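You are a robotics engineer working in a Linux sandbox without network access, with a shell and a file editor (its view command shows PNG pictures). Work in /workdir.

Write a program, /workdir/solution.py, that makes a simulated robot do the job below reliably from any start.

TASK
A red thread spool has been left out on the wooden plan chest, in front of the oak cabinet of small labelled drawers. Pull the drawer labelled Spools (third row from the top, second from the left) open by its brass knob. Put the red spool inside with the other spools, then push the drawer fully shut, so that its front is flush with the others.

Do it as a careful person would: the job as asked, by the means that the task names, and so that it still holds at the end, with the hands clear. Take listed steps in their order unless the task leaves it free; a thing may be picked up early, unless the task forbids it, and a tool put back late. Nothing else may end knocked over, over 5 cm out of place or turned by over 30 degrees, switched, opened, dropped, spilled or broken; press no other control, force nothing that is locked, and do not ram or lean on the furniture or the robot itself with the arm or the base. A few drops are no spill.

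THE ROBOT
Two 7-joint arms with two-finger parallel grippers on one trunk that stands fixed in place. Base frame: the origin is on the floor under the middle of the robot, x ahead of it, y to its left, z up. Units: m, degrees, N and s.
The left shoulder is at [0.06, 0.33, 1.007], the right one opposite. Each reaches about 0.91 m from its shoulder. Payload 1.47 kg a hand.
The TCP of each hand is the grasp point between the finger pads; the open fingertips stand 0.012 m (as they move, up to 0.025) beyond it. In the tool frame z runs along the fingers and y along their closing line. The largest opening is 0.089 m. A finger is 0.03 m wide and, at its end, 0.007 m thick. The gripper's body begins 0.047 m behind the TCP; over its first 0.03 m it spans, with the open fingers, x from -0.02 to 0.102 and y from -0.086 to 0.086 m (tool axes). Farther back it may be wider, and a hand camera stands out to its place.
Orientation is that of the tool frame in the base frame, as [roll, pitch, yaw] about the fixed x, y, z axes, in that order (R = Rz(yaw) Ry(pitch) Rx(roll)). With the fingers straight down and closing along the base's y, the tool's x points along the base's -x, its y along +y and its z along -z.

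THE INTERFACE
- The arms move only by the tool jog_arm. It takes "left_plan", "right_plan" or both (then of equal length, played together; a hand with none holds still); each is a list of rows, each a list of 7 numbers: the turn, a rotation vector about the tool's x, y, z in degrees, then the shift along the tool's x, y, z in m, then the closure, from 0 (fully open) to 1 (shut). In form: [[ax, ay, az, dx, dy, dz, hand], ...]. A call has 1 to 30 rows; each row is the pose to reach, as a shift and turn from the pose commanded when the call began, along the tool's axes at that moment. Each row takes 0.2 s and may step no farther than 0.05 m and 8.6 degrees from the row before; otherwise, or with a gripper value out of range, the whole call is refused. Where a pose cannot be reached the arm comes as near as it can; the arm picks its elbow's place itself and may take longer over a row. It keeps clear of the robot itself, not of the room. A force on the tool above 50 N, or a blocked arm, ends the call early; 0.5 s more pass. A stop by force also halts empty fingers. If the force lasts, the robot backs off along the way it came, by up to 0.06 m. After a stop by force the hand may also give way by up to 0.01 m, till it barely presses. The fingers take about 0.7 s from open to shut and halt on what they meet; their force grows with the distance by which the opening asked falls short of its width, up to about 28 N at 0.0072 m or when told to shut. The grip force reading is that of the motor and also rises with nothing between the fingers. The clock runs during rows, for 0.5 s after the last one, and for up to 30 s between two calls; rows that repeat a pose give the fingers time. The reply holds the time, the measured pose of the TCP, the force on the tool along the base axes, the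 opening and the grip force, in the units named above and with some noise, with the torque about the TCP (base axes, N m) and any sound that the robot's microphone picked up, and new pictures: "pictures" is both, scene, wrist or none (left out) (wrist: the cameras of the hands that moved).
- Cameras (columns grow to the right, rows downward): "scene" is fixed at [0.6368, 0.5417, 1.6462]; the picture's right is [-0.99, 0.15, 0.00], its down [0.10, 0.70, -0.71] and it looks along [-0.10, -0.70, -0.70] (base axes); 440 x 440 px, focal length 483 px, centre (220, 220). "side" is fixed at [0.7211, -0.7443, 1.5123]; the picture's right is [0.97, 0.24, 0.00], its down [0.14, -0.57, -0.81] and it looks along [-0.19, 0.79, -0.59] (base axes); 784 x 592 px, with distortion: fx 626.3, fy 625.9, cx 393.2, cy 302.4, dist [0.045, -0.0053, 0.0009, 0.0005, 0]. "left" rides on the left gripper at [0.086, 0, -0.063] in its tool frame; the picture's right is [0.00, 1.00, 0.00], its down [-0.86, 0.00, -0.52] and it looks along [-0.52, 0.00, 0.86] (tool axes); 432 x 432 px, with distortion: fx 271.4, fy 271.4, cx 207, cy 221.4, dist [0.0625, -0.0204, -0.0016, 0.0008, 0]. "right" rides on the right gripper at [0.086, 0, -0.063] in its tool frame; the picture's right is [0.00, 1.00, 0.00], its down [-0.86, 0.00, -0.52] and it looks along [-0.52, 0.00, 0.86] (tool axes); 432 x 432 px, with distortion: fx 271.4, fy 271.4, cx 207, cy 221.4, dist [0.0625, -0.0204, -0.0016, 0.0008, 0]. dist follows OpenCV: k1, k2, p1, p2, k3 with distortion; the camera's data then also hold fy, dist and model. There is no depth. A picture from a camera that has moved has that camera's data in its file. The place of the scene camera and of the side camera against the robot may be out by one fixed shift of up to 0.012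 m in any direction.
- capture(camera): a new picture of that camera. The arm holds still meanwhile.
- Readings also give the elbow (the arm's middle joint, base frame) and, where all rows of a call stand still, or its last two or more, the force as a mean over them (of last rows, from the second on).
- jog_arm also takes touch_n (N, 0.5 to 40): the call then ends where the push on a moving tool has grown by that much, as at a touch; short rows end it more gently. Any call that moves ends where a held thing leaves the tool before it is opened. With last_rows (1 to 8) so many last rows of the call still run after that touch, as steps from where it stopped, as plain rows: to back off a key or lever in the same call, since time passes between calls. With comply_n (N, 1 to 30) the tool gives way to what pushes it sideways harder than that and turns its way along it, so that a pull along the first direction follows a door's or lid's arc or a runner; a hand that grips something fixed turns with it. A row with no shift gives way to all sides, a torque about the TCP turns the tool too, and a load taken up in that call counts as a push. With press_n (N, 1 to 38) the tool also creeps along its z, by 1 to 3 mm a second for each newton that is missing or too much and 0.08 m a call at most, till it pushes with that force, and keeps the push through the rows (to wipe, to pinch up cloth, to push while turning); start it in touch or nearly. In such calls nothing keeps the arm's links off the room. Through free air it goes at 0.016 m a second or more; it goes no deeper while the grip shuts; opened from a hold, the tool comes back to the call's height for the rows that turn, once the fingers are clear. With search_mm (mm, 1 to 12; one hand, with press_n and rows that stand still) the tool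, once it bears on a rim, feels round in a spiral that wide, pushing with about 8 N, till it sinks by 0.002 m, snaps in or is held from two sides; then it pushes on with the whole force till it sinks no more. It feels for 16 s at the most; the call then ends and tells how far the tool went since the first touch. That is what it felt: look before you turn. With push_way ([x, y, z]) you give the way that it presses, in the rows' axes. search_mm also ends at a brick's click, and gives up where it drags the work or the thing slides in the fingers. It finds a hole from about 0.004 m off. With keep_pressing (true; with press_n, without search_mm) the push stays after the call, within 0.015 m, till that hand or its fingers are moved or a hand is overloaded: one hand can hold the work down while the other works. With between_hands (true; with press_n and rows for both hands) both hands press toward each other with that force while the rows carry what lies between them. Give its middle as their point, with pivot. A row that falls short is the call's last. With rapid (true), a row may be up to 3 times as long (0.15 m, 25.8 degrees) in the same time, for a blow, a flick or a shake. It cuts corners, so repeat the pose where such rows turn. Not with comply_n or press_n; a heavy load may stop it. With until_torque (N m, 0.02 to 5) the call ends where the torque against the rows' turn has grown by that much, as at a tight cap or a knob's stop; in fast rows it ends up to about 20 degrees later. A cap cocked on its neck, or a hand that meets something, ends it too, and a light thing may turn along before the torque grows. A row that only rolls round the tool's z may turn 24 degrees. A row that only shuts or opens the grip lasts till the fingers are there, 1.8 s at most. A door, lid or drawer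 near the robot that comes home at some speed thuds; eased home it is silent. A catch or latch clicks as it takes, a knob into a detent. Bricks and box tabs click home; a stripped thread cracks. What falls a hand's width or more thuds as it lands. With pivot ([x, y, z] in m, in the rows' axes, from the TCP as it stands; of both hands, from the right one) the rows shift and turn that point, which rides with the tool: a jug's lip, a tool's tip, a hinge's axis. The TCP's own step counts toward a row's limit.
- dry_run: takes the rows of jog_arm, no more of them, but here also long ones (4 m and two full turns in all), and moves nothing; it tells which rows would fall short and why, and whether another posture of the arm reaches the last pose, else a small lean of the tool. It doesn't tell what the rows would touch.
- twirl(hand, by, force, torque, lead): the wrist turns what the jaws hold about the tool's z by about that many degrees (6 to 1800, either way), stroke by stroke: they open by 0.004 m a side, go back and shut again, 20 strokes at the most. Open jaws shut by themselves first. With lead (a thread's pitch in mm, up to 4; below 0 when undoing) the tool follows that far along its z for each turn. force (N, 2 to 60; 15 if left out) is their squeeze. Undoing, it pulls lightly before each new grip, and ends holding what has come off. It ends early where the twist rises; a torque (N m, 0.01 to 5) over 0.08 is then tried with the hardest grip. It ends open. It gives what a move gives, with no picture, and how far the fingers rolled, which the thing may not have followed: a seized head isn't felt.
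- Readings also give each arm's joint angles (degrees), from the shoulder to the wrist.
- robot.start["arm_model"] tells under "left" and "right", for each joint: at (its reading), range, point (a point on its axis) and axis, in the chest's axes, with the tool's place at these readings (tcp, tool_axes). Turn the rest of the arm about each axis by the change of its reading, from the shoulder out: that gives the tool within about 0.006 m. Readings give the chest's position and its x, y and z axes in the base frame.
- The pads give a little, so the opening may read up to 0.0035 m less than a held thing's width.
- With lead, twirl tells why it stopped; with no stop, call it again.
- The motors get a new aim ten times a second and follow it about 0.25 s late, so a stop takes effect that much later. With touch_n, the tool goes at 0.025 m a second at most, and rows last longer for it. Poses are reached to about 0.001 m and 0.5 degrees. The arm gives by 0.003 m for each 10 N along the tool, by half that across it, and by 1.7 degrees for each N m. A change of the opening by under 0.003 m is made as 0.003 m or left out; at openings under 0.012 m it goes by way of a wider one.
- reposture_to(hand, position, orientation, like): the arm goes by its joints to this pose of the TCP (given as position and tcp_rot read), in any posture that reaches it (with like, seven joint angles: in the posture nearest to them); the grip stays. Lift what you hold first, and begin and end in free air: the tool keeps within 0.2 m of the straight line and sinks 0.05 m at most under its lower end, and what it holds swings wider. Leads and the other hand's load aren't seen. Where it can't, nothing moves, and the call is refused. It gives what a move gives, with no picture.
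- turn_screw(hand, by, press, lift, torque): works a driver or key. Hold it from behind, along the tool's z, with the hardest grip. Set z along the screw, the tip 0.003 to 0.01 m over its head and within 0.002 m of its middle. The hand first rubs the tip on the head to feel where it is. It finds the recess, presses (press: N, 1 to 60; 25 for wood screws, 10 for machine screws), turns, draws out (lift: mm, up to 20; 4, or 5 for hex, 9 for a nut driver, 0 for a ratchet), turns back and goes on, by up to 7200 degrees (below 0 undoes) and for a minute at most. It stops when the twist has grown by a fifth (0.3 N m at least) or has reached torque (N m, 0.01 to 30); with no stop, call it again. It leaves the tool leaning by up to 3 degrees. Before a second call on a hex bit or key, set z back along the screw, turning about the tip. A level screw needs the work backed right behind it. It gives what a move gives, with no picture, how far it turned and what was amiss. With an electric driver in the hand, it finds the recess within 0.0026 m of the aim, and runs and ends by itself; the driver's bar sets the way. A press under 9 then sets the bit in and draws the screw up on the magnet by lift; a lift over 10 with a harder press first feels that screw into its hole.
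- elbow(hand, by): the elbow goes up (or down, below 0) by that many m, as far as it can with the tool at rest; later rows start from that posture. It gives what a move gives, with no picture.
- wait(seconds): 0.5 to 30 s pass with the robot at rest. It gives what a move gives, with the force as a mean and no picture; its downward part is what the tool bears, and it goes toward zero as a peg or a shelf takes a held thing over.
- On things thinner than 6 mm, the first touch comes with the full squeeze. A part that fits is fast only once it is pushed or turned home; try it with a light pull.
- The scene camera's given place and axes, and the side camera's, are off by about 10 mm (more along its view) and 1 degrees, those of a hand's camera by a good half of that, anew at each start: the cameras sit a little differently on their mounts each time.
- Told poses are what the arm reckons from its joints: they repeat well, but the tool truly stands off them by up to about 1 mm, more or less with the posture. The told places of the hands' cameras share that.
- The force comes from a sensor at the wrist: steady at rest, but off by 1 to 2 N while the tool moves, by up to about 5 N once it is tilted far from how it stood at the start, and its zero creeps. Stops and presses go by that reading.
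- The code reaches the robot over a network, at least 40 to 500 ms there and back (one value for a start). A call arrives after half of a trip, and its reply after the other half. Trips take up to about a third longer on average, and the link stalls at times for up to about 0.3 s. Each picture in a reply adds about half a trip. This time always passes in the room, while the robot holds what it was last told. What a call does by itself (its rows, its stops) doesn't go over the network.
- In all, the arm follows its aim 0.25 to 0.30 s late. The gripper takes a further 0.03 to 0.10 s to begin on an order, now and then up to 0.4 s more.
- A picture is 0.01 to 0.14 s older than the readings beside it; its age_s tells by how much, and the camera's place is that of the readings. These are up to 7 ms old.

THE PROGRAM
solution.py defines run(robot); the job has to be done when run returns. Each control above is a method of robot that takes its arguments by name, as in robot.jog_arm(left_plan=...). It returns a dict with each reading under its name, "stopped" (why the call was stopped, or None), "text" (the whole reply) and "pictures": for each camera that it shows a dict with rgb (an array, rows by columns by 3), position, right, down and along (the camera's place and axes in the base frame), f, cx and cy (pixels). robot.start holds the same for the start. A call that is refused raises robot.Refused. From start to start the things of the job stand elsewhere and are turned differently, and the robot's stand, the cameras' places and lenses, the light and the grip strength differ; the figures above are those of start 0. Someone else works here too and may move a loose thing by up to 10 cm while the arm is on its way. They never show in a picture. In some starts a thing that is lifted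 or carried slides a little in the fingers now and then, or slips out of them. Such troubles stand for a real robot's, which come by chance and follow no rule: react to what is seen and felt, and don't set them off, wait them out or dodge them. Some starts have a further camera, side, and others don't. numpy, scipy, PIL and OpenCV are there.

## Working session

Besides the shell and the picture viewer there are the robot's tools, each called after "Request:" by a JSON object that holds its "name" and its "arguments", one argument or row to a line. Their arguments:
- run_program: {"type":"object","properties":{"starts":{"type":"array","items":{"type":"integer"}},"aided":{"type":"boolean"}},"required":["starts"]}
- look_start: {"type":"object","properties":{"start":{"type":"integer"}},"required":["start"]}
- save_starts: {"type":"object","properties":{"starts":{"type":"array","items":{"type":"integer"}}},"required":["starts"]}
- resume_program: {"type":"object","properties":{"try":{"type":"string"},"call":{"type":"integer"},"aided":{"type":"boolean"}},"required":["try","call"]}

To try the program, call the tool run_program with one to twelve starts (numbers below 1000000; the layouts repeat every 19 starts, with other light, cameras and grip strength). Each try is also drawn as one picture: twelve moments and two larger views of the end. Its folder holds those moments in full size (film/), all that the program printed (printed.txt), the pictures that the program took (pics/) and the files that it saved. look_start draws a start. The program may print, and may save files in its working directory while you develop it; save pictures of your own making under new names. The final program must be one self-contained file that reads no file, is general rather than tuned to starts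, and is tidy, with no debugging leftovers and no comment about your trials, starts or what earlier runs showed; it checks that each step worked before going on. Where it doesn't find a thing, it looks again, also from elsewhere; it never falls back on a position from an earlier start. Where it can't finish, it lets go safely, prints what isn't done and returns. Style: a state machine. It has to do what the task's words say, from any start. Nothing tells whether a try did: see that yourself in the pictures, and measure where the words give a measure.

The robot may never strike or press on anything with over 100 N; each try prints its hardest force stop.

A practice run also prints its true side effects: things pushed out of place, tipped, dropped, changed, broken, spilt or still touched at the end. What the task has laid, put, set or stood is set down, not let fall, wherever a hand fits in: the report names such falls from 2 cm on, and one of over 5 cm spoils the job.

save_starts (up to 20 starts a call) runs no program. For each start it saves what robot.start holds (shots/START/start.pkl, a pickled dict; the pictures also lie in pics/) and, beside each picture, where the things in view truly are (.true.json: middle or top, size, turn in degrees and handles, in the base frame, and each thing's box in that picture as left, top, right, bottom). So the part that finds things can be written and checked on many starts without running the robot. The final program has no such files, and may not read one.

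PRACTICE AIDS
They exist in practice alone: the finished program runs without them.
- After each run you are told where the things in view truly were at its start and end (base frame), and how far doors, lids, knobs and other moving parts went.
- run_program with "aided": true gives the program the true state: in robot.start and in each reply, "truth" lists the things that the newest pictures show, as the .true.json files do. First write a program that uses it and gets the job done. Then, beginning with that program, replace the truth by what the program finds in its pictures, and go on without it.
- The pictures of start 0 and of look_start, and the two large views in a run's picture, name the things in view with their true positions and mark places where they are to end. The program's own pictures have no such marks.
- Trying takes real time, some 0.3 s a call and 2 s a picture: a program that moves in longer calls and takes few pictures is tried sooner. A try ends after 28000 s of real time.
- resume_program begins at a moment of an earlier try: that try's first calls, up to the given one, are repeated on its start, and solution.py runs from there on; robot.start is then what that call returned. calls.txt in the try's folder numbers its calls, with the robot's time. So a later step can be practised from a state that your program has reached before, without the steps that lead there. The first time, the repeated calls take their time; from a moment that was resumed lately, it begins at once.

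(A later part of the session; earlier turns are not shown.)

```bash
        hand.jog(shifted(start, (self.opening - FULL_OPENING) * INWARD), SLOW, touch=40)
        self.opening += start.position[0] - hand.pose.position[0]
        hand.grip(0.045)
        hand.move(self.at_knob(self.opening, 0.06), STEADY)
        hand.grip(FULL_GAP)
        return self.open_drawer

    def look_into_drawer(self):
        """Yields the spool tops seen from one place after another."""
        if self.left.posture != 'down':
            self.left.travel(Pose(np.array([-0.30, 0, 0.155]), tool_axes(30, -20)), 'down')
        self.left.withdraw()
        self.left.grip(FULL_GAP)
        for x, y, azimuth in ((-0.17, 0.0, -20), (-0.16, -0.03, -25), (-0.14, 0.01, -45)):
            self.left.move(Pose(np.array([x, y, TRAVEL_HEIGHT - 0.015]), tool_axes(35, azimuth)))
            tops = find_tops(self.left.look(), self.opening)
            note('tops', find_tops.all)
            yield tops

    def inspect_drawer(self):
        earlier = None
        for tops in self.look_into_drawer():
            if tops and earlier is not None and len(tops) == len(earlier):
                self.tops = tops
                print('tops', len(tops), 'opening', round(self.opening, 4))
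                return self.search_table
            earlier = tops
        raise Trouble('the spools in the drawer were not made out')

    def shut_drawer(self):
        hand = self.left
        self.right.park()
        self.face_drawer()
        if self.drawer_shut:
            hand.move(self.facing_drawer(0.1))
            print('flush', round(self.opening, 4))
            return None
        hand.grip(0.0)
        hand.move(self.at_knob(self.opening, 0.05), within=0.002)
        if self.opening > 0.012:
            hand.jog(self.at_knob(0.010, 0.026), SLOW, touch=40)
        hand.jog(self.at_knob(-0.015, 0.026), CREEP, touch=min(8 + 6 * self.visits['shut_drawer'], 35))
        self.opening = max(0.0, KNOB_TIP - 0.026 - hand.pose.position[0])
        hand.move(self.at_knob(self.opening, 0.07), STEADY)
        hand.grip(FULL_GAP)
        return self.shut_drawer

    # The spool.

    def use(self, hand):
        """Clear the table for this hand."""
        other = self.right if hand is self.left else self.left
        if self.hand is not hand:
            other.park()
        self.hand = hand
        hand.withdraw()

    def search_table(self):
        spots = [(self.right, np.array([-0.13, y])) for y in (-0.3, -0.15, -0.55)]
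        spots += [(self.left, np.array([-0.15, y])) for y in (-0.2, 0.15)]
        if self.spool is not None and self.hand is not None:
            spots.insert(0, (self.hand, self.spool.centre[:2]))
        for hand, spot in spots:
            self.use(hand)
            hand.grip(FULL_GAP)
            azimuth = hand.azimuth_to(spot)
            hand.travel(Pose(np.append(spot, TRAVEL_HEIGHT) - 0.23 * heading(azimuth), tool_axes(40, azimuth)), 'down')
            self.spool = find_spool(hand.look(), self.opening)
            note('seen', self.spool, find_spool.score)
            if self.spool is not None:
                return self.choose_grasp
        raise Trouble('the red spool is not to be seen on the table')

    def choose_grasp(self):
        """Only the left hand reaches into the drawer; a spool that it cannot take well is moved over to it first."""
        tried = set()
        for grasp in table_grasps(self.left, self.spool, self.opening, (30, 35)):
            if (grasp.lean, grasp.width) not in tried:
                tried.add((grasp.lean, grasp.width))
                self.drop = plan_drop(self.left, grasp, self.opening, self.tops)
                note('drop', self.drop, plan_drop.room)
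                if self.drop is not None:
                    self.use(self.left)
                    self.grasp = grasp
                    return self.pick_up
        for hand in (self.right, self.left):
            for grasp in table_grasps(hand, self.spool, self.opening, (25, 30, 20, 35, 10, 40, 0, 45, 50, 55, 60)):
                self.drop = plan_handover(hand, self.left, grasp, self.opening)
                if self.drop is not None:
                    self.use(hand)
                    self.grasp = grasp
                    return self.pick_up
        raise Trouble('no hand can take the spool where it is')

    def pick_up(self):
        hand = self.hand
        note(self.grasp, table_room(hand, self.grasp, self.opening))
        hand.travel(way_in(grasp_pose(self.grasp))[0], 'down')
        hand.grip(self.grasp.width + 0.03)
        planned = self.spool
        for stage, leeway in ((1, 0.008), (2, 0.008)):
            hand.move(way_in(grasp_pose(self.grasp))[stage], within=0.003)
            seen = find_spool(hand.look(), self.opening, self.spool)
            note('seen', seen, find_spool.score)
            if seen is None:
                return self.search_table
            self.spool = seen
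            if np.linalg.norm(seen.centre - planned.centre) > leeway or abs(seen.axis @ planned.axis) < 0.96:
                return self.choose_grasp
            self.grasp = self.grasp._replace(spool=planned._replace(centre=seen.centre))
        pose = grasp_pose(self.grasp)
        hand.move(way_in(pose)[2], STEADY, within=0.001)
        hand.move(pose, SLOW, touch=5, within=0.002)
        hand.grip(0.0)
        if not self.holding():
            raise Trouble('the fingers did not get the spool')
        self.carry(shifted(pose, 0.02 * UP), 0.01)
        print(hand.name, 'took it at', self.cabinet.frame.to_base(self.spool.centre, UP)[0].round(4), 'az', round(self.grasp.azimuth), 'lean', self.grasp.lean, 'gap', hand.gap)
        return self.put_in if self.drop.spool.centre[2] > FLOOR else self.hand_over

    def holding(self):
        return self.grasp is not None and self.hand.closure == 1 and -0.007 < self.hand.gap - self.grasp.width < 0.004

    def carry(self, pose, step=STEADY, **limits):
        self.hand.move(pose, step, **limits)
        if not self.holding():
            raise Trouble('the spool has slipped out of the fingers')

    def set_down(self, pose):
        """Lower the spool until it rests, and open the fingers a little."""
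        hand = self.hand
        hand.jog(shifted(pose, 0.012 * UP), 3 * CREEP, touch=3.5)
        for touch in (2.5, 3.5, 4.5):
            before = hand.pose.position[2]
            hand.jog(shifted(pose, -0.006 * UP), CREEP, touch=touch)
            above = hand.pose.position[2] - pose.position[2]
            if above < 0.002 or before - hand.pose.position[2] < 0.002:
                break
        print('set down', round(above, 4))
        if above > 0.013:
            raise Trouble('something is in the way under the spool')
        hand.grip(self.grasp.width + 0.006)
        self.grasp = None

    def hand_over(self):
        hand, pose = self.hand, grasp_pose(self.drop)
        if hand.pose.position[0] > pose.position[0] + 0.01:
            self.carry(shifted(hand.pose, (pose.position[0] - hand.pose.position[0]) * INWARD))
        self.carry(shifted(pose, 0.02 * UP))
        self.set_down(pose)
        self.spool = self.drop.spool
        hand.grip(self.drop.width + 0.02)
        self.use(self.left)
        return self.search_table

    def put_in(self):
        hand, pose = self.hand, grasp_pose(self.drop)
        high, near, _ = way_in(grasp_pose(self.grasp))
        self.carry(near)
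        hand.look()
        self.carry(high)
        hand.look()
        halfway = tool_axes(self.drop.lean, (self.grasp.azimuth + self.drop.azimuth) / 2)
        self.carry(Pose(np.append(pose.position[:2] - [0.04, 0.01], TRAVEL_HEIGHT - 0.015), halfway))
        self.carry(shifted(pose, 0.07 * UP - 0.012 * INWARD))
        self.carry(shifted(pose, 0.045 * UP), 0.01, within=0.001)
        hand.look()
        self.set_down(pose)
        hand.move(shifted(hand.pose, 0.045 * UP), SLOW, touch=5)
        hand.move(Pose(np.append(pose.position[:2] - [0.04, 0], TRAVEL_HEIGHT - 0.015), halfway), STEADY)
        return self.check_drawer

    def put_back(self):
        raise Trouble('not written')

    def check_drawer(self):
        for tops in self.look_into_drawer():
            if len(tops) > len(self.tops):
                self.spool_inside = True
                return self.shut_drawer
        raise Trouble('the spool is not to be seen in the drawer')


def run(robot):
    np.set_printoptions(precision=4, suppress=True, linewidth=200, legacy='1.25')
    try:
        Job(robot).run()
    finally:
        open('log.txt', 'w').write('\n'.join(LOG))
E
cat > dev/off1.py <<'E'
import sys, time, glob, pickle; sys.path.insert(0,'/workdir')
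from solution import *
np.set_printoptions(precision=4, suppress=True, linewidth=200, legacy='1.25')
def S(n): return pickle.load(open(glob.glob('/workdir/runs/006_start1/shot_%02d*'%n)[0],'rb'))
sys.path.insert(0,'/workdir/dev'); from geo import load
fr=Frame(); M=np.zeros((2,6)); cab=Cabinet(fr,M)
V=lambda n,h: View(S(n)['pic'],M[h],fr)
t=time.time()
cab.add(View(load('/workdir/runs/006_start1/pics/000_left.png'),M[0],fr)); cab.add(View(load('/workdir/runs/006_start1/pics/000_right.png'),M[1],fr))
cab.add(V(1,1)); cab.add(V(3,0))
print([len(l) for _,l in cab.sightings], time.time()-t)
print(cab.locate(), fr.origin, fr.yaw, cab.pitch, M, time.time()-t)
cab.add(V(4,0)); cab.add(V(5,0)); cab.refine()
print(fr.origin, fr.yaw, cab.pitch, M, time.time()-t)
print([measure_opening(V(n,0)) for n in (4,5,6,7,31)])
for n in (8,9,10,11,30):
    t=time.time(); T=find_tops(V(n,0),0.206); print(n,len(T),find_tops.all,time.time()-t)
for n,h in [(1,1),(4,0),(7,0),(8,0),(9,0),(12,1),(13,1),(14,1),(18,1),(19,0),(20,0),(21,0),(30,0)]:
    d=S(n); c=[q['centre'] for q in d['truth'] if q['name']=='thread spool' and q['centre'][2]<0.8]
    t=time.time(); e=Spool(fr.from_base(np.array(c[0]),UP)[0],UP) if c and n in(14,21) else None
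    s=find_spool(V(n,h),0.206 if n>6 else 0,e); print(n,c,s and (fr.to_base(s.centre,UP)[0],s.axis),round(find_spool.score,2),round(time.time()-t,2))
E
python3 dev/off1.py
```

```text
[6, 6, 19, 16] 0.14397168159484863
True [0.8741 0.1186 0.9434] -0.0007715314888275561 [0.1549 0.1149] [[-0.0002  0.0082  0.0096  0.0109  0.0014  0.0013]
 [ 0.     -0.0005 -0.004   0.0008 -0.0041  0.0031]] 0.6034297943115234
[0.8746 0.1236 0.9429] -0.000797156469384004 [0.155  0.1149] [[ 0.0045  0.0072  0.0096  0.0097  0.0019  0.0013]
 [ 0.0046 -0.0013 -0.0038  0.     -0.0038  0.0031]] 0.7102932929992676
[-0.0006433418542187153, -0.00024581897282002774, 0.001823886882370368, 0.20604987047830634, 0.0009270958776485261]
8 8 [(array([-0.1095,  0.0425]), 0.86, 0.77), (array([-0.1525,  0.0415]), 0.83, 0.76), (array([-0.1115,  0.0005]), 0.81, 0.54), (array([-0.0645,  0.0405]), 0.72, 0.35), (array([-0.0655, -0.0005]), 0.61, 0.19), (array([-0.1545,  0.0005]), 0.59, 0.52), (array([-0.0635, -0.0435]), 0.51, 0.1), (array([-0.1545, -0.0415]), 0.45, 0.1), (array([-0.1275, -0.0295]), 0.26, 0.04), (array([-0.0895, -0.0285]), 0.15, 0.0), (array([-0.1805,  0.0215]), 0.12, -0.02), (array([-0.0395,  0.0175]), 0.11, 0.0), (array([-0.1765,  0.0005]), 0.1, -0.02), (array([-0.1805, -0.0195]), 0.09, -0.02), (array([-0.1805,  0.0515]), 0.08, -0.04), (array([-0.0405, -0.0215]), 0.08, 0.0), (array([-0.1805, -0.0455]), 0.07, -0.04)] 0.0791018009185791
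9 9 [(array([-0.1535,  0.0415]), 0.93, 1.13), (array([-0.1095,  0.0435]), 0.88, 0.88), (array([-0.1565, -0.0415]), 0.88, 0.86), (array([-0.1565,  0.0005]), 0.87, 0.82), (array([-0.0645,  0.0405]), 0.82, 0.7), (array([-0.1115,  0.0005]), 0.79, 0.61), (array([-0.0655, -0.0005]), 0.65, 0.39), (array([-0.0625, -0.0435]), 0.64, 0.37), (array([-0.1165, -0.0315]), 0.24, 0.06), (array([-0.0995, -0.0405]), 0.22, 0.02), (array([-0.1775,  0.0215]), 0.17, -0.01), (array([-0.0325,  0.0185]), 0.12, 0.01), (array([-0.0385, -0.0015]), 0.1, -0.01), (array([-0.1775, -0.0205]), 0.07, -0.05)] 0.07646608352661133
10 8 [(array([-0.1535,  0.0415]), 0.94, 1.42), (array([-0.1555,  0.0005]), 0.93, 1.31), (array([-0.1565, -0.0415]), 0.92, 1.02), (array([-0.1095,  0.0435]), 0.87, 0.87), (array([-0.0645,  0.0405]), 0.85, 0.75), (array([-0.1115,  0.0005]), 0.85, 0.73), (array([-0.0635, -0.0435]), 0.79, 0.55), (array([-0.0655, -0.0005]), 0.75, 0.59), (array([-0.1305, -0.0225]), 0.23, 0.05), (array([-0.0985, -0.0395]), 0.21, 0.02), (array([-0.0915, -0.0245]), 0.2, 0.04), (array([-0.1235, -0.0385]), 0.19, -0.01), (array([-0.0355, -0.0035]), 0.16, -0.01), (array([-0.0275,  0.0175]), 0.13, 0.02), (array([-0.1805,  0.0225]), 0.12, -0.06), (array([-0.1805, -0.0415]), 0.11, -0.11), (array([-0.1805, -0.0195]), 0.08, -0.09)] 0.0766749382019043
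11 8 [(array([-0.1525,  0.0415]), 0.94, 1.32), (array([-0.1555,  0.0005]), 0.93, 1.19), (array([-0.1565, -0.0415]), 0.92, 1.08), (array([-0.1115,  0.0005]), 0.88, 0.83), (array([-0.1095,  0.0425]), 0.82, 0.82), (array([-0.0645,  0.0405]), 0.79, 0.75), (array([-0.0655,  0.0005]), 0.77, 0.57), (array([-0.0625, -0.0425]), 0.74, 0.55), (array([-0.1295, -0.0255]), 0.24, 0.03), (array([-0.0195, -0.0135]), 0.15, 0.01), (array([-0.0985, -0.0425]), 0.12, 0.03), (array([-0.0315, -0.0425]), 0.11, -0.02), (array([-0.1805, -0.0195]), 0.11, -0.1), (array([-0.1805,  0.0205]), 0.07, -0.1), (array([-0.0315,  0.0295]), 0.05, -0.0), (array([-0.0245,  0.0515]), 0.04, 0.0)] 0.0784444808959961
30 9 [(array([-0.1535,  0.0415]), 0.94, 1.19), (array([-0.1565,  0.0005]), 0.89, 0.93), (array([-0.1095,  0.0425]), 0.89, 0.95), (array([-0.1565, -0.0415]), 0.89, 0.92), (array([-0.1105, -0.0355]), 0.88, 0.83), (array([-0.0645,  0.0405]), 0.82, 0.65), (array([-0.1115,  0.0005]), 0.81, 0.59), (array([-0.0635, -0.0435]), 0.7, 0.45), (array([-0.0655, -0.0005]), 0.67, 0.42), (array([-0.1775,  0.0215]), 0.2, -0.03), (array([-0.0335,  0.0165]), 0.13, 0.02), (array([-0.1785, -0.0205]), 0.11, -0.06), (array([-0.0375, -0.0025]), 0.1, -0.0)] 0.0750277042388916
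1 [[0.766, -0.2, 0.758]] (array([ 0.7676, -0.1984,  0.7579]), array([0., 0., 1.])) 0.96 0.31
4 [[0.766, -0.2, 0.758]] (array([ 0.7673, -0.1993,  0.7579]), array([0., 0., 1.])) 0.95 0.23
7 [[0.766, -0.2, 0.758]] (array([ 0.7677, -0.2005,  0.7579]), array([0., 0., 1.])) 0.94 0.23
8 [[0.766, -0.2, 0.758]] (array([ 0.7681, -0.1996,  0.7579]), array([0., 0., 1.])) 0.86 0.23
9 [[0.766, -0.2, 0.758]] (array([ 0.7675, -0.1993,  0.7579]), array([0., 0., 1.])) 0.88 0.22
12 [[0.766, -0.2, 0.758]] (array([ 0.7679, -0.1991,  0.7579]), array([0., 0., 1.])) 0.94 0.37
13 [[0.766, -0.2, 0.758]] (array([ 0.7675, -0.1998,  0.7579]), array([0., 0., 1.])) 0.95 0.22
14 [[0.766, -0.2, 0.758]] (array([ 0.7672, -0.1998,  0.7579]), array([0., 0., 1.])) 0.96 0.21
18 [[0.705, -0.087, 0.758]] None 0 0.06
19 [[0.705, -0.087, 0.758]] (array([ 0.7062, -0.0863,  0.7579]), array([0., 0., 1.])) 0.96 0.21
20 [[0.705, -0.087, 0.758]] (array([ 0.7056, -0.0852,  0.7579]), array([0., 0., 1.])) 0.91 0.21
21 [[0.705, -0.087, 0.758]] (array([ 0.7053, -0.0851,  0.7579]), array([0., 0., 1.])) 0.92 0.28
30 [] None 0 0.06
```

```bash
cd /workdir; sed -i 's/for index in peaks(sharpness, 25, 0.15) if all_round\[index\] > 0.05\]/for index in peaks(sharpness, 25, 0.38) if all_round[index] > 0.08]/' solution.py; grep -n "0.38" solution.py; wc -l solution.py; python3 -c "import ast;ast.parse(open('solution.py').read())"
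```

```text
365:    return [points[index] for index in peaks(sharpness, 25, 0.38) if all_round[index] > 0.08]
944 solution.py
```

Request:
{"name": "run_program", "arguments": {
  "starts": [1,2]
}}

```text
start 1: the program ran to its end; ended at 296 s after 167 calls; force stops 0; side effects: none; picture: runs/007_start1/film.png
truly, at the start (base frame, m): spools drawer middle [0.983, 0.123, 0.897], slid to 0.0 (shut 0.0, open 0.21); thread spool middle [0.766, -0.2, 0.758], turned 0.0 degrees
truly, at the end (base frame, m): spools drawer middle [0.983, 0.123, 0.897], slid to 0.0 (shut 0.0, open 0.21); thread spool middle [0.972, 0.091, 0.893], turned -92.0 degrees; bunch of keys middle [0.706, 0.28, 0.743], turned 30.0 degrees; chalk drawer middle [0.983, 0.123, 1.012], slid to 0.0 (shut 0.0, open 0.21); slides drawer middle [0.983, 0.123, 1.127], slid to 0.0 (shut 0.0, open 0.21); stamps drawer middle [0.983, 0.277, 1.012], slid to 0.0 (shut 0.0, open 0.21); bulbs drawer middle [0.983, -0.032, 1.012], slid to 0.0 (shut 0.0, open 0.21); coins drawer middle [0.983, 0.277, 1.127], slid to 0.0 (shut 0.0, open 0.21); keys drawer middle [0.983, -0.032, 1.127], slid to 0.0 (shut 0.0, open 0.21); corks drawer middle [0.983, 0.277, 0.897], slid to 0.0 (shut 0.0, open 0.21); clips drawer middle [0.983, -0.032, 0.897], slid to 0.0 (shut 0.0, open 0.21); pebbles drawer middle [0.983, 0.123, 0.782], slid to 0.0 (shut 0.0, open 0.21)
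truly, parts that move: spools drawer slides from 0 (shut) to 210 (open) mm: 0 at the start, 0 to 205.1 on the way, 0 at the end; chalk drawer slides from 0 (shut) to 210 (open) mm: 0 at the start, 0 to 0 on the way, 0 at the end; clips drawer slides from 0 (shut) to 210 (open) mm: 0 at the start, 0 to 0 on the way, 0 at the end; bulbs drawer slides from 0 (shut) to 210 (open) mm: 0 at the start, 0 to 0 on the way, 0 at the end; corks drawer slides from 0 (shut) to 210 (open) mm: 0 at the start, 0 to 0 on the way, 0 at the end; pebbles drawer slides from 0 (shut) to 210 (open) mm: 0 at the start, 0 to 0 on the way, 0 at the end; stamps drawer slides from 0 (shut) to 210 (open) mm: 0 at the start, 0 to 0 on the way, 0 at the end; slides drawer slides from 0 (shut) to 210 (open) mm: 0 at the start, 0 to 0 on the way, 0 at the end
cab [0.875  0.1235 0.9433] -0.11 [0.155 0.115] shut 0.0
tops 8 opening 0.2057
right took it at [ 0.8302 -0.2152  0.7583] az 19 lean 55 gap 0.028
set down -0.0002
left took it at [ 0.7073 -0.0843  0.7583] az -33 lean 30 gap 0.0264
put_in: the left hand does not reach its aim
while getting clear: not written
left took it at [0.7396 0.2474 0.7583] az -27 lean 35 gap 0.028
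set down -0.0004
flush 0.0004
Done: the red spool is in the Spools drawer, and the drawer is shut.

start 2: the program ran to its end; ended at 489 s after 326 calls; force stops 0; side effects: spool on the floor; picture: runs/007_start2/film.png
truly, at the start (base frame, m): spools drawer middle [0.933, 0.123, 0.897], slid to 0.0 (shut 0.0, open 0.21); thread spool middle [0.673, -0.2, 0.758], turned 0.0 degrees
truly, at the end (base frame, m): spools drawer middle [0.933, 0.123, 0.897], slid to 0.0 (shut 0.0, open 0.21); thread spool middle [-0.079, -0.378, 0.013], turned -92.0 degrees; bunch of keys middle [0.613, 0.28, 0.743], turned 30.0 degrees; chalk drawer middle [0.933, 0.123, 1.012], slid to 0.0 (shut 0.0, open 0.21); slides drawer middle [0.933, 0.123, 1.127], slid to 0.0 (shut 0.0, open 0.21); stamps drawer middle [0.933, 0.277, 1.012], slid to 0.0 (shut 0.0, open 0.21); bulbs drawer middle [0.933, -0.032, 1.012], slid to 0.0 (shut 0.0, open 0.21); coins drawer middle [0.933, 0.277, 1.127], slid to 0.0 (shut 0.0, open 0.21); keys drawer middle [0.933, -0.032, 1.127], slid to 0.0 (shut 0.0, open 0.21); corks drawer middle [0.933, 0.277, 0.897], slid to 0.0 (shut 0.0, open 0.21); clips drawer middle [0.933, -0.032, 0.897], slid to 0.0 (shut 0.0, open 0.21); pebbles drawer middle [0.933, 0.123, 0.782], slid to 0.0 (shut 0.0, open 0.21)
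truly, parts that move: spools drawer slides from 0 (shut) to 210 (open) mm: 0 at the start, 0 to 205.4 on the way, 0 at the end; chalk drawer slides from 0 (shut) to 210 (open) mm: 0 at the start, 0 to 0 on the way, 0 at the end; corks drawer slides from 0 (shut) to 210 (open) mm: 0 at the start, 0 to 0 on the way, 0 at the end; stamps drawer slides from 0 (shut) to 210 (open) mm: 0 at the start, 0 to 0 on the way, 0 at the end; clips drawer slides from 0 (shut) to 210 (open) mm: 0 at the start, 0 to 0 on the way, 0 at the end; bulbs drawer slides from 0 (shut) to 210 (open) mm: 0 at the start, 0 to 0 on the way, 0 at the end; pebbles drawer slides from 0 (shut) to 210 (open) mm: 0 at the start, 0 to 0 on the way, 0 at the end; slides drawer slides from 0 (shut) to 210 (open) mm: 0 at the start, 0 to 0 on the way, 0 at the end
cab [0.8254 0.1207 0.9435] -0.22 [0.1546 0.1147] shut 0.0003
tops 8 opening 0.2051
right took it at [ 0.7594 -0.2332  0.7585] az -2 lean 35 gap 0.0273
hand_over: the right hand was stopped: stopped in row 7 (right hand): the held thing left the tool; the commanded pose is now the measured one
right took it at [ 0.7122 -0.2375  0.7585] az 8 lean 25 gap 0.0279
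hand_over: the spool has slipped out of the fingers
left took it at [ 0.6561 -0.2387  0.7585] az -43 lean 30 gap 0.0273
put_in: the left hand was stopped: stopped in row 7 (left hand): the held thing left the tool; the commanded pose is now the measured one
flush 0.0002
Not done: the red spool was not seen to be in the Spools drawer.
```

```bash
cd /workdir; cut -c1-230 runs/007_start1/log.txt | sed -n '30,200p' | grep -v "^# tops" | sed 's/array//g'
```

```text
50.6 jog left [-0.2998 -0.0014  0.1539] [179.7, -29.8, -19.8] F[-0.4, 0.7, 0.6] g0.0888 q[ 13  -7   9 115   0  42   2] ez1.30  
51.9 grip left [-0.2998 -0.0014  0.154 ] [179.7, -29.8, -19.8] F[-0.3, 0.4, 0.6] g0.0888 q[ 13  -7   9 115   0  42   2] ez1.30  
54.0 jog left [-0.17    0.0005  0.0855] [180.0, -34.9, -20.5] F[-0.6, 0.5, 0.6] g0.0888 q[ 11  16   7 100   0  28  -3] ez1.27  
55.5 jog left [-0.1602 -0.0309  0.0851] [-179.9, -35.1, -24.9] F[-0.5, 0.5, 0.6] g0.0888 q[11 20  9 95  0 30 -6] ez1.26  
# search_table
59.4 jog left [-0.4751  0.2569  0.1728] [-179.9, -25.2, 0.0] F[-0.1, 0.4, 0.1] g0.0888 q[ -5 -46  -4 139   1  62  -9] ez1.25  
60.7 grip right [-0.4738 -0.5047  0.1743] [179.9, -25.2, 0.4] F[1.2, 0.4, 0.4] g0.0888 q[ -4 -46  -4 139   0  62  -9] ez1.25  
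63.0 jog right [-0.3548 -0.3512  0.0994] [-179.8, -39.7, 12.3] F[1.6, 0.5, 1.2] g0.0888 q[  6 -26   7 146   7  19  -5] ez1.29  
# seen Spool(centre=([-0.1073, -0.3238, -0.185 ]), axis=([0., 0., 1.])) 0.9546095728874207
# choose_grasp
# pick_up
# Grasp(spool=Spool(centre=([-0.1073, -0.3238, -0.185 ]), axis=([0., 0., 1.])), azimuth=10.527630754356128, lean=25, width=0.028) 0.018490504723034217
65.6 jog right [-0.2632 -0.3536  0.1   ] [-179.8, -25.0, 10.5] F[1.1, 0.5, 0.7] g0.0888 q[  2  -2   8 116   1  41  -1] ez1.30  
67.3 grip right [-0.2633 -0.3538  0.1   ] [-179.8, -25.0, 10.4] F[1.1, 0.4, 0.3] g0.058 q[  2  -2   8 116   1  41  -1] ez1.30  
69.2 jog right [-0.2145 -0.3434 -0.0672] [179.8, -25.0, 10.6] F[1.1, 0.4, 0.5] g0.058 q[  4  20   6 118  -6  18   4] ez1.27  
# seen Spool(centre=([-0.1078, -0.3245, -0.185 ]), axis=([0., 0., 1.])) 0.9373793005943298
71.4 jog right [-0.1329 -0.3291 -0.1165] [179.8, -24.9, 10.6] F[1.2, 0.5, 0.6] g0.058 q[ 6 38  5 97 -7 20  5] ez1.21  
# seen None 0.3813832402229309
# search_table
73.7 jog right [-0.1514 -0.3325 -0.0758] [179.8, -25.0, 10.6] F[1.1, 0.6, 0.5] g0.058 q[  5  31   6 101  -7  23   4] ez1.23  
75.4 jog right [-0.2337 -0.3478 -0.026 ] [179.8, -25.0, 10.6] F[1.3, 0.5, 0.4] g0.058 q[  3  12   8 120  -4  23   3] ez1.28  
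77.1 jog right [-0.2824 -0.3566  0.1009] [180.0, -24.7, 10.4] F[1.2, 0.4, 0.5] g0.058 q[  2  -6   8 119   1  42  -1] ez1.30  
78.6 grip right [-0.2823 -0.3566  0.1007] [180.0, -24.7, 10.5] F[1.1, 0.4, 0.4] g0.0888 q[  2  -6   8 119   1  42  -1] ez1.30  
80.3 jog right [-0.3337 -0.3663  0.0998] [179.9, -40.2, 10.0] F[1.8, 0.7, 0.9] g0.0888 q[  4 -22   7 144   6  18  -4] ez1.30  
# seen Spool(centre=([-0.0436, -0.338 , -0.185 ]), axis=([0., 0., 1.])) 0.9626708626747131
# choose_grasp
# pick_up
# Grasp(spool=Spool(centre=([-0.0436, -0.338 , -0.185 ]), axis=([0., 0., 1.])), azimuth=18.644081104146714, lean=55, width=0.028) 0.01549708623381994
83.0 jog right [-0.2372 -0.4029  0.0998] [-179.9, -55.0, 18.6] F[2.4, 1.0, 1.3] g0.0888 q[ 57  -6 -46 128  72   4 -80] ez1.30  
84.7 grip right [-0.2373 -0.4031  0.0996] [-179.9, -55.0, 18.6] F[2.3, 0.8, 1.5] g0.058 q[ 56  -6 -46 128  72   4 -80] ez1.30  
87.0 jog right [-0.1912 -0.3878 -0.1064] [-179.9, -55.0, 18.6] F[2.4, 0.9, 1.5] g0.058 q[  52   38  -50  118  136   34 -122] ez1.22  
# seen Spool(centre=([-0.0442, -0.3388, -0.185 ]), axis=([0., 0., 1.])) 0.9690498113632202
89.4 jog right [-0.0911 -0.3545 -0.1365] [-179.9, -55.0, 18.6] F[2.5, 0.8, 1.3] g0.058 q[  42   56  -43   92  132   30 -108] ez1.14  
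# seen Spool(centre=([-0.0442, -0.3388, -0.185 ]), axis=([0., 0., 1.])) 0.9524486660957336
91.1 jog right [-0.0912 -0.3543 -0.1364] [-179.8, -55.0, 18.0] F[2.4, 0.7, 1.5] g0.058 q[  42   56  -43   92  132   30 -108] ez1.14  
94.1 jog right [-0.0571 -0.3438 -0.1631] [-179.9, -55.0, 18.6] F[2.2, 0.7, 1.4] g0.058 q[  38   64  -41   81  131   28 -104] ez1.10  
95.8 grip right [-0.0572 -0.3438 -0.1632] [-179.9, -55.0, 18.6] F[2.5, 0.7, 1.4] g0.028 q[  38   64  -41   81  131   28 -104] ez1.10  
97.4 jog right [-0.0566 -0.3433 -0.1431] [-179.9, -55.0, 18.6] F[2.3, 0.7, 1.3] g0.028 q[  39   62  -42   82  128   28 -102] ez1.11  
# hand_over
100.1 jog right [-0.1824 -0.3425 -0.1432] [179.5, -54.8, 18.9] F[2.3, 0.7, 1.4] g0.028 q[  54   45  -47  113  144   32 -123] ez1.19  
102.9 jog right [-0.1822 -0.2146 -0.1425] [-179.9, -55.2, 20.8] F[2.4, 0.9, 1.4] g0.028 q[  62   50  -44  102  150   21 -120] ez1.17  
104.4 jog right [-0.1823 -0.2152 -0.1512] [-180.0, -55.0, 20.6] F[2.3, 0.9, 1.3] g0.028 q[  62   51  -44  102  151   22 -120] ez1.16  
108.2 jog right [-0.1821 -0.2147 -0.163 ] [-180.0, -55.0, 20.6] F[2.2, 0.8, 1.9] g0.028 q[  62   53  -44  101  152   22 -120] ez1.15 stopped in row 15 (right hand): the force on the tool changed by as much as was asked; the comman
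109.7 grip right [-0.1821 -0.2147 -0.163 ] [-180.0, -55.0, 20.6] F[2.2, 0.9, 1.8] g0.0336 q[  62   53  -44  101  152   22 -120] ez1.15  
111.3 grip right [-0.182  -0.2147 -0.163 ] [-180.0, -55.0, 20.6] F[2.3, 0.9, 1.4] g0.0476 q[  62   53  -44  101  152   22 -120] ez1.15  
113.0 jog right [-0.2166 -0.2277 -0.1373] [-180.0, -55.0, 20.6] F[2.2, 0.8, 1.2] g0.0476 q[  68   46  -47  111  153   24 -123] ez1.19  
114.8 jog right [-0.3145 -0.2647 -0.1053] [-179.9, -55.0, 20.5] F[2.3, 0.9, 1.1] g0.0476 q[  86   28  -61  134  160   25 -138] ez1.25  
117.1 jog right [-0.3612 -0.2825  0.0998] [-180.0, -54.9, 20.6] F[2.5, 0.7, 1.2] g0.0476 q[ 173   25 -143  145   83    3  -67] ez1.29  
119.8 jog right [-0.4744 -0.5046  0.1743] [-179.9, -25.1, -0.1] F[1.4, 0.4, 0.7] g0.0476 q[ 135   50 -160  137   29   70  -34] ez1.23  
# search_table
121.1 grip left [-0.4747  0.2571  0.1731] [-179.9, -25.2, 0.0] F[-0.4, 0.7, -0.1] g0.0888 q[ -5 -46  -4 139   1  62  -9] ez1.25  
124.3 jog left [-0.3639 -0.0864  0.0997] [180.0, -39.8, -32.7] F[-0.6, 0.9, 0.8] g0.0888 q[ 15 -12  18 135  10  18  -7] ez1.30  
# seen Spool(centre=([-0.1671, -0.209 , -0.185 ]), axis=([0., 0., 1.])) 0.9660090208053589
# choose_grasp
# drop Grasp(spool=Spool(centre=([-0.1102, -0.0355, -0.05  ]), axis=([0., 0., 1.])), azimuth=-80, lean=30, width=0.028) 0.0034245465855771862
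# pick_up
# Grasp(spool=Spool(centre=([-0.1671, -0.209 , -0.185 ]), axis=([0., 0., 1.])), azimuth=-32.555367553923126, lean=30, width=0.028) 0.018649671132019534
127.5 jog left [-0.3088 -0.1181  0.1001] [-179.9, -30.1, -32.9] F[-0.2, 0.4, 0.5] g0.0888 q[ 13   3  20 112  -2  34   1] ez1.30  
129.0 grip left [-0.3089 -0.1179  0.1003] [-179.9, -30.2, -32.9] F[-0.5, 0.4, 0.7] g0.058 q[ 13   3  20 112  -2  34   1] ez1.30  
131.1 jog left [-0.2664 -0.1457 -0.0714] [-179.8, -30.2, -32.9] F[-0.5, 0.7, 1.0] g0.058 q[ 20  26  12 112 -18  13  13] ez1.25  
# seen Spool(centre=([-0.1676, -0.2086, -0.185 ]), axis=([0., 0., 1.])) 0.8863794803619385
133.3 jog left [-0.1938 -0.1926 -0.1198] [179.8, -29.5, -32.7] F[-0.4, 0.5, 0.5] g0.058 q[ 24  46  11  87 -18  19  11] ez1.17  
# seen Spool(centre=([-0.1673, -0.2081, -0.185 ]), axis=([0., 0., 1.])) 0.9118306636810303
135.0 jog left [-0.1923 -0.1917 -0.1191] [179.6, -30.1, -32.1] F[-0.5, 0.5, 0.6] g0.058 q[ 24  46  10  87 -18  18  12] ez1.17  
137.7 jog left [-0.1741 -0.2033 -0.1582] [-179.8, -30.3, -32.8] F[-0.6, 0.5, 0.6] g0.058 q[ 25  54   9  79 -18  18  12] ez1.14  
139.4 grip left [-0.1742 -0.2032 -0.1583] [-179.8, -30.2, -32.8] F[-0.7, 0.5, 0.8] g0.0264 q[ 25  54   9  79 -18  18  12] ez1.14  
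140.9 jog left [-0.1739 -0.2038 -0.1376] [-179.9, -30.2, -32.8] F[-0.5, 0.6, 0.6] g0.0264 q[ 25  52  10  79 -18  20  11] ez1.15  
# put_in
143.7 jog left [-0.2671 -0.1449 -0.071 ] [179.8, -29.9, -32.6] F[-0.5, 0.5, 0.5] g0.0264 q[ 20  26  12 112 -17  13  12] ez1.25  
147.3 jog left [-0.3079 -0.1189  0.1003] [-180.0, -29.7, -32.7] F[-0.5, 0.3, 0.7] g0.0264 q[ 13   4  20 112  -2  35   2] ez1.30  
151.0 jog left [-0.1517 -0.037   0.0854] [-179.7, -30.3, -56.2] F[-0.5, 0.0, 1.1] g0.0264 q[  0  30  21  77  11  50 -45] ez1.24  
152.9 jog left [-0.1239 -0.0278  0.0463] [179.9, -29.8, -80.5] F[-0.1, -0.1, 1.2] g0.0264 q[ -1  51  26  48   8  71 -69] ez1.15  
154.4 jog left [-0.1122 -0.0281  0.0225] [-180.0, -29.8, -80.0] F[-0.2, -0.1, 1.2] g0.0264 q[  0  55  25  45   7  70 -69] ez1.14  
155.6 jog left [-0.1115 -0.0269  0.0207] [-179.8, -30.2, -80.0] F[-0.2, -0.1, 1.4] g0.0264 q[  0  55  25  46   8  69 -69] ez1.14  
156.7 jog left [-0.1109 -0.0276  0.0226] [179.9, -29.8, -80.4] F[-0.2, 0.0, 1.4] g0.0264 q[  0  56  25  43   7  72 -69] ez1.13  
# the left hand does not reach its aim
# search_table
158.4 jog left [-0.1152 -0.0051  0.0614] [179.6, -30.1, -80.2] F[-0.2, -0.2, 1.3] g0.0264 q[ -1  55  25  39   8  78 -69] ez1.14  
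160.1 jog left [-0.1292  0.0798  0.11  ] [180.0, -29.7, -80.4] F[-0.3, 0.0, 1.2] g0.0264 q[ -9  49  26  40   9  85 -74] ez1.16  
161.6 jog left [-0.1374  0.1296  0.109 ] [180.0, -29.7, -80.4] F[-0.2, -0.2, 1.4] g0.0264 q[-15  46  26  46  10  85 -78] ez1.18  
163.5 grip left [-0.1374  0.1295  0.1095] [179.9, -29.7, -80.4] F[-0.2, 0.0, 1.2] g0.0884 q[-15  46  26  46  10  85 -78] ez1.18  
166.5 jog left [-0.3613 -0.0848  0.099 ] [-179.8, -40.0, -32.7] F[-0.4, 0.6, 1.0] g0.0884 q[-17 -17  49 133  32  20 -24] ez1.30  
# seen Spool(centre=([-0.1965, -0.5753, -0.189 ]), axis=([0.1045, 0.9945, 0.    ])) 0.7430139780044556
# choose_grasp
170.4 jog left [-0.4754  0.2561  0.1729] [179.8, -25.1, -0.1] F[-0.2, 0.6, -0.1] g0.0884 q[-29 -47  11 138  19  65 -24] ez1.24  
# pick_up
# Grasp(spool=Spool(centre=([-0.1965, -0.5753, -0.189 ]), axis=([0.1045, 0.9945, 0.    ])), azimuth=-5.999999999999956, lean=25, width=0.036) 0.11179858625782625
172.4 jog right [-0.3549 -0.5576  0.0994] [180.0, -25.1, -5.8] F[0.9, 0.2, 0.9] g0.0476 q[ 124   24 -143  132   28   46  -28] ez1.29  
173.9 grip right [-0.3548 -0.5579  0.0994] [179.9, -25.1, -5.8] F[1.0, 0.4, 1.0] g0.0656 q[ 124   24 -143  132   28   46  -28] ez1.29  
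176.0 jog right [-0.306  -0.5646 -0.0803] [-180.0, -24.9, -6.3] F[1.1, 0.6, 0.8] g0.0656 q[ 123  -10 -138  138  -13   11    2] ez1.29  
# seen None 0.548335075378418
# search_table
178.3 jog right [-0.3248 -0.5622 -0.0396] [-180.0, -24.9, -6.3] F[1.0, 0.7, 0.7] g0.0656 q[ 114    3 -126  140   15   18  -19] ez1.30  
179.8 jog right [-0.4075 -0.5534  0.0109] [-180.0, -24.9, -6.3] F[1.1, 0.3, 0.5] g0.0656 q[ 128   30 -142  150   39   35  -37] ez1.28  
181.3 jog right [-0.4571 -0.5485  0.1003] [-180.0, -24.9, -6.3] F[1.1, 0.5, 0.4] g0.0656 q[ 129   46 -153  146   34   57  -36] ez1.24  
182.9 grip right [-0.457  -0.5483  0.0999] [-180.0, -24.9, -6.3] F[1.0, 0.6, 0.6] g0.0888 q[ 129   46 -153  146   34   57  -36] ez1.24  
184.6 jog right [-0.4224 -0.5309  0.0995] [-179.9, -40.0, -11.0] F[1.7, 0.4, 1.4] g0.0888 q[ 134   50 -147  154   49   37  -35] ez1.23  
# seen None 0.5688095688819885
186.5 grip right [-0.4224 -0.5311  0.0996] [-179.9, -40.0, -10.9] F[1.7, 0.3, 1.3] g0.0888 q[ 134   50 -147  154   49   37  -35] ez1.23  
188.7 jog right [-0.3539 -0.351   0.0998] [179.8, -39.8, 12.5] F[1.6, 0.8, 1.2] g0.0888 q[ 143   36 -133  142   53   32  -38] ez1.26  
# seen None 0.5698786973953247
190.7 grip right [-0.3539 -0.351   0.0997] [179.8, -39.8, 12.5] F[1.7, 0.7, 1.1] g0.0888 q[ 143   36 -133  142   53   32  -38] ez1.26  
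192.4 jog right [-0.3396 -0.2438  0.0998] [179.9, -40.0, 24.2] F[1.7, 0.7, 1.0] g0.0888 q[ 144   28 -123  134   52   28  -38] ez1.28  
# seen None 0
194.1 grip right [-0.3397 -0.2442  0.0998] [179.9, -40.0, 24.2] F[1.5, 0.7, 0.9] g0.0888 q[ 144   28 -123  134   52   28  -38] ez1.28  
196.8 jog right [-0.3591 -0.5191  0.0994] [-179.5, -40.1, -8.2] F[1.6, 0.5, 1.3] g0.0888 q[ 130   36 -140  145   49   30  -36] ez1.27  
# seen None 0.5691150426864624
199.2 jog right [-0.4733 -0.5031  0.1738] [179.8, -25.0, -0.3] F[1.2, 0.6, 0.3] g0.0888 q[ 132   52 -157  137   31   71  -35] ez1.23  
200.5 grip left [-0.4755  0.2558  0.173 ] [179.9, -25.2, -0.2] F[-0.4, 0.7, -0.2] g0.0884 q[-29 -47  12 138  19  65 -24] ez1.24  
203.6 jog left [-0.3449 -0.0803  0.101 ] [179.4, -39.8, -30.8] F[-0.5, 0.7, 1.1] g0.0884 q[-19 -14  50 131  28  20 -20] ez1.30  
# seen None 0.40587902069091797
205.5 grip left [-0.3451 -0.0802  0.1011] [179.4, -39.8, -30.8] F[-0.5, 0.8, 0.7] g0.0884 q[-19 -14  50 131  28  20 -20] ez1.30  
208.0 jog left [-0.3791  0.1695  0.1   ] [-180.0, -40.3, -4.8] F[-0.3, 1.2, 0.4] g0.0884 q[-22 -36  27 150  36  26 -26] ez1.27  
# seen Spool(centre=([-0.1351,  0.1234, -0.185 ]), axis=([0., 0., 1.])) 0.9424320459365845
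# choose_grasp
# drop Grasp(spool=Spool(centre=([-0.1082, -0.0335, -0.05  ]), axis=([0., 0., 1.])), azimuth=-80, lean=35, width=0.028) 0.004517423117723128
# pick_up
# Grasp(spool=Spool(centre=([-0.1351,  0.1234, -0.185 ]), axis=([0., 0., 1.])), azimuth=-26.833380607921534, lean=35, width=0.028) 0.018178468895431368
211.7 jog left [-0.2929  0.2032  0.0993] [-179.8, -34.8, -27.1] F[-0.6, 0.6, 0.6] g0.0884 q[-18 -11  13 128  34  38 -54] ez1.30  
213.4 grip left [-0.2927  0.203   0.0994] [-179.8, -34.8, -27.1] F[-0.5, 0.7, 0.5] g0.0584 q[-18 -11  13 128  34  37 -54] ez1.30  
215.6 jog left [-0.2481  0.1805 -0.0768] [-179.8, -34.8, -27.1] F[-0.7, 0.8, 0.7] g0.0584 q[-14  15  18 128  55  11 -76] ez1.28  
# seen Spool(centre=([-0.1357,  0.1237, -0.185 ]), axis=([0., 0., 1.])) 0.8823651671409607
217.9 jog left [-0.167   0.1385 -0.1214] [180.0, -35.2, -27.0] F[-0.6, 0.7, 0.4] g0.0584 q[ -5  33  14 110  47   8 -67] ez1.23  
# seen Spool(centre=([-0.1357,  0.1237, -0.185 ]), axis=([0., 0., 1.])) 0.9283891916275024
219.6 jog left [-0.1669  0.1398 -0.1216] [180.0, -35.2, -27.0] F[-0.7, 0.5, 0.5] g0.0584 q[ -5  33  14 110  47   8 -68] ez1.23  
222.6 jog left [-0.1438  0.1277 -0.1594] [179.7, -34.6, -26.8] F[-0.6, 0.8, 0.5] g0.0584 q[ -3  41  13 103  45   6 -66] ez1.20  
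224.3 grip left [-0.1437  0.1277 -0.1594] [179.7, -34.6, -26.8] F[-0.4, 0.5, 0.6] g0.028 q[ -3  41  12 103  45   6 -66] ez1.20  
225.8 jog left [-0.1439  0.1281 -0.1395] [-180.0, -35.2, -26.9] F[-0.6, 0.5, 0.6] g0.028 q[ -2  38  12 104  44   8 -65] ez1.21  
# put_in
228.6 jog left [-0.2496  0.1806 -0.0768] [179.9, -35.2, -26.9] F[-0.5, 0.7, 0.5] g0.0276 q[-17  15  22 128  56  10 -77] ez1.28  
232.5 jog left [-0.292   0.2024  0.1004] [-179.8, -34.8, -27.1] F[-0.7, 0.4, 0.4] g0.0276 q[-19 -11  14 127  34  38 -54] ez1.30  
237.6 jog left [-0.1495 -0.0342  0.0854] [180.0, -35.1, -53.0] F[-0.5, 0.2, 1.2] g0.0276 q[ -2  28  22  84  16  43 -47] ez1.24  
239.7 jog left [-0.1222 -0.0242  0.0458] [-179.9, -35.0, -80.6] F[-0.3, -0.3, 1.4] g0.0276 q[ -5  49  28  54  13  67 -73] ez1.16  
241.4 jog left [-0.1095 -0.0247  0.0209] [-179.9, -35.0, -80.1] F[-0.3, -0.4, 1.2] g0.0276 q[ -3  53  27  51  12  66 -73] ez1.14  
244.9 jog left [-0.1096 -0.0242 -0.0116] [-180.0, -35.0, -80.1] F[-0.4, -0.1, 1.4] g0.0276 q[ -4  54  27  55  13  62 -75] ez1.14  
249.0 jog left [-0.1096 -0.0243 -0.0243] [-180.0, -35.0, -80.1] F[-0.1, -0.3, 2.1] g0.0276 q[ -4  54  27  57  13  60 -76] ez1.14 stopped in row 17 (left hand): the force on the tool changed by as much as was asked; the commanded p
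250.3 grip left [-0.1096 -0.0244 -0.0244] [-180.0, -35.0, -80.1] F[-0.1, -0.3, 1.6] g0.0344 q[ -4  54  27  57  13  60 -76] ez1.14  
253.1 jog left [-0.1097 -0.0247  0.0205] [-179.9, -35.0, -80.1] F[-0.3, -0.3, 1.4] g0.0344 q[ -4  53  27  51  12  66 -73] ez1.14  
255.2 jog left [-0.1502 -0.0236  0.0853] [179.6, -34.9, -53.4] F[-0.6, 0.3, 1.2] g0.0344 q[ -4  28  23  84  16  44 -49] ez1.24  
# check_drawer
256.9 grip left [-0.1496 -0.0237  0.0854] [179.7, -34.9, -53.4] F[-0.4, 0.2, 1.0] g0.0888 q[ -4  28  23  84  16  44 -49] ez1.24  
259.3 jog left [-0.1695 -0.0005  0.085 ] [179.9, -35.1, -20.2] F[-0.5, 0.7, 0.8] g0.0888 q[ 11  17   7 101   0  28  -3] ez1.27  
# shut_drawer
260.8 jog right [-0.474  -0.5037  0.1738] [179.8, -24.9, 0.2] F[1.1, 0.4, 0.6] g0.0888 q[ 132   51 -158  137   31   71  -35] ez1.23  
262.7 jog left [-0.3202 -0.0002  0.1497] [179.9, -29.8, -15.0] F[-0.3, 0.7, 0.6] g0.0888 q[ 15 -10   8 119  -4  42  11] ez1.30  
265.7 rep left [-0.356  -0.0002  0.0998] [179.5, -80.0, 0.5] F[1.0, 2.2, -0.1] g0.0888 q[ 45   8   4 146  56 -64 -22] ez1.29  
266.9 jog left [-0.3559  0.0004  0.1002] [179.1, -80.0, 0.8] F[1.3, 2.5, 0.4] g0.0888 q[ 45   8   4 146  56 -64 -22] ez1.29  
268.0 jog left [-0.3559  0.0004  0.1002] [179.1, -80.0, 0.8] F[1.1, 2.3, 0.2] g0.0888 q[ 45   8   4 146  56 -64 -22] ez1.29  
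# opening 0.20556985213453835
270.2 grip left [-0.3556  0.0002  0.1003] [-177.4, -80.0, -2.6] F[1.0, 2.2, 0.5] g0.0 q[ 45   8   4 146  56 -64 -22] ez1.29  
272.3 jog left [-0.2814 -0.0008 -0.0387] [178.9, -79.9, 0.8] F[1.4, 1.9, 0.7] g0.0 q[ 38  39  -1 133  38 -74  -4] ez1.20  
279.1 jog left [-0.1337 -0.001  -0.0391] [179.3, -80.0, 0.3] F[-3.5, 2.6, 0.3] g0.0 q[ 32  51  -6 104  33 -56  -9] ez1.15  
283.0 jog left [-0.062  -0.001  -0.0388] [-178.7, -80.1, -1.3] F[-3.5, 2.3, 0.4] g0.0 q[ 31  61  -9  83  35 -45 -13] ez1.10  
287.0 jog left [-0.0524 -0.0001 -0.038 ] [179.4, -79.9, 0.6] F[-2.3, 2.7, 1.3] g0.0 q[ 30  62 -10  80  36 -43 -13] ez1.10 stopped in row 16 (left hand): the force on the tool changed by as much as was asked; the commanded pose now
288.5 jog left [-0.0956  0.0008 -0.0384] [-178.8, -80.2, -1.3] F[1.3, 2.0, 0.1] g0.0 q[ 31  56  -8  94  33 -51 -11] ez1.13  
290.9 grip left [-0.0957  0.0009 -0.0388] [-178.8, -80.2, -1.3] F[1.2, 2.2, 0.0] g0.0884 q[ 31  56  -8  94  33 -51 -11] ez1.13  
# shut_drawer
292.0 jog right [-0.4741 -0.504   0.1736] [179.8, -24.9, 0.2] F[1.0, 0.5, 0.4] g0.0888 q[ 131   51 -158  137   31   71  -36] ez1.23  
293.5 jog left [-0.151   0.0004  0.0098] [178.9, -80.0, 1.0] F[1.3, 2.4, 0.5] g0.0884 q[ 34  42  -6 110  35 -54 -12] ez1.19  
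# opening 0.00042219544387772645
295.6 jog left [-0.2499 -0.0001  0.0771] [179.0, -79.9, 0.8] F[1.1, 2.5, 0.1] g0.0884 q[ 40  22  -4 131  43 -58 -18] ez1.26  
```

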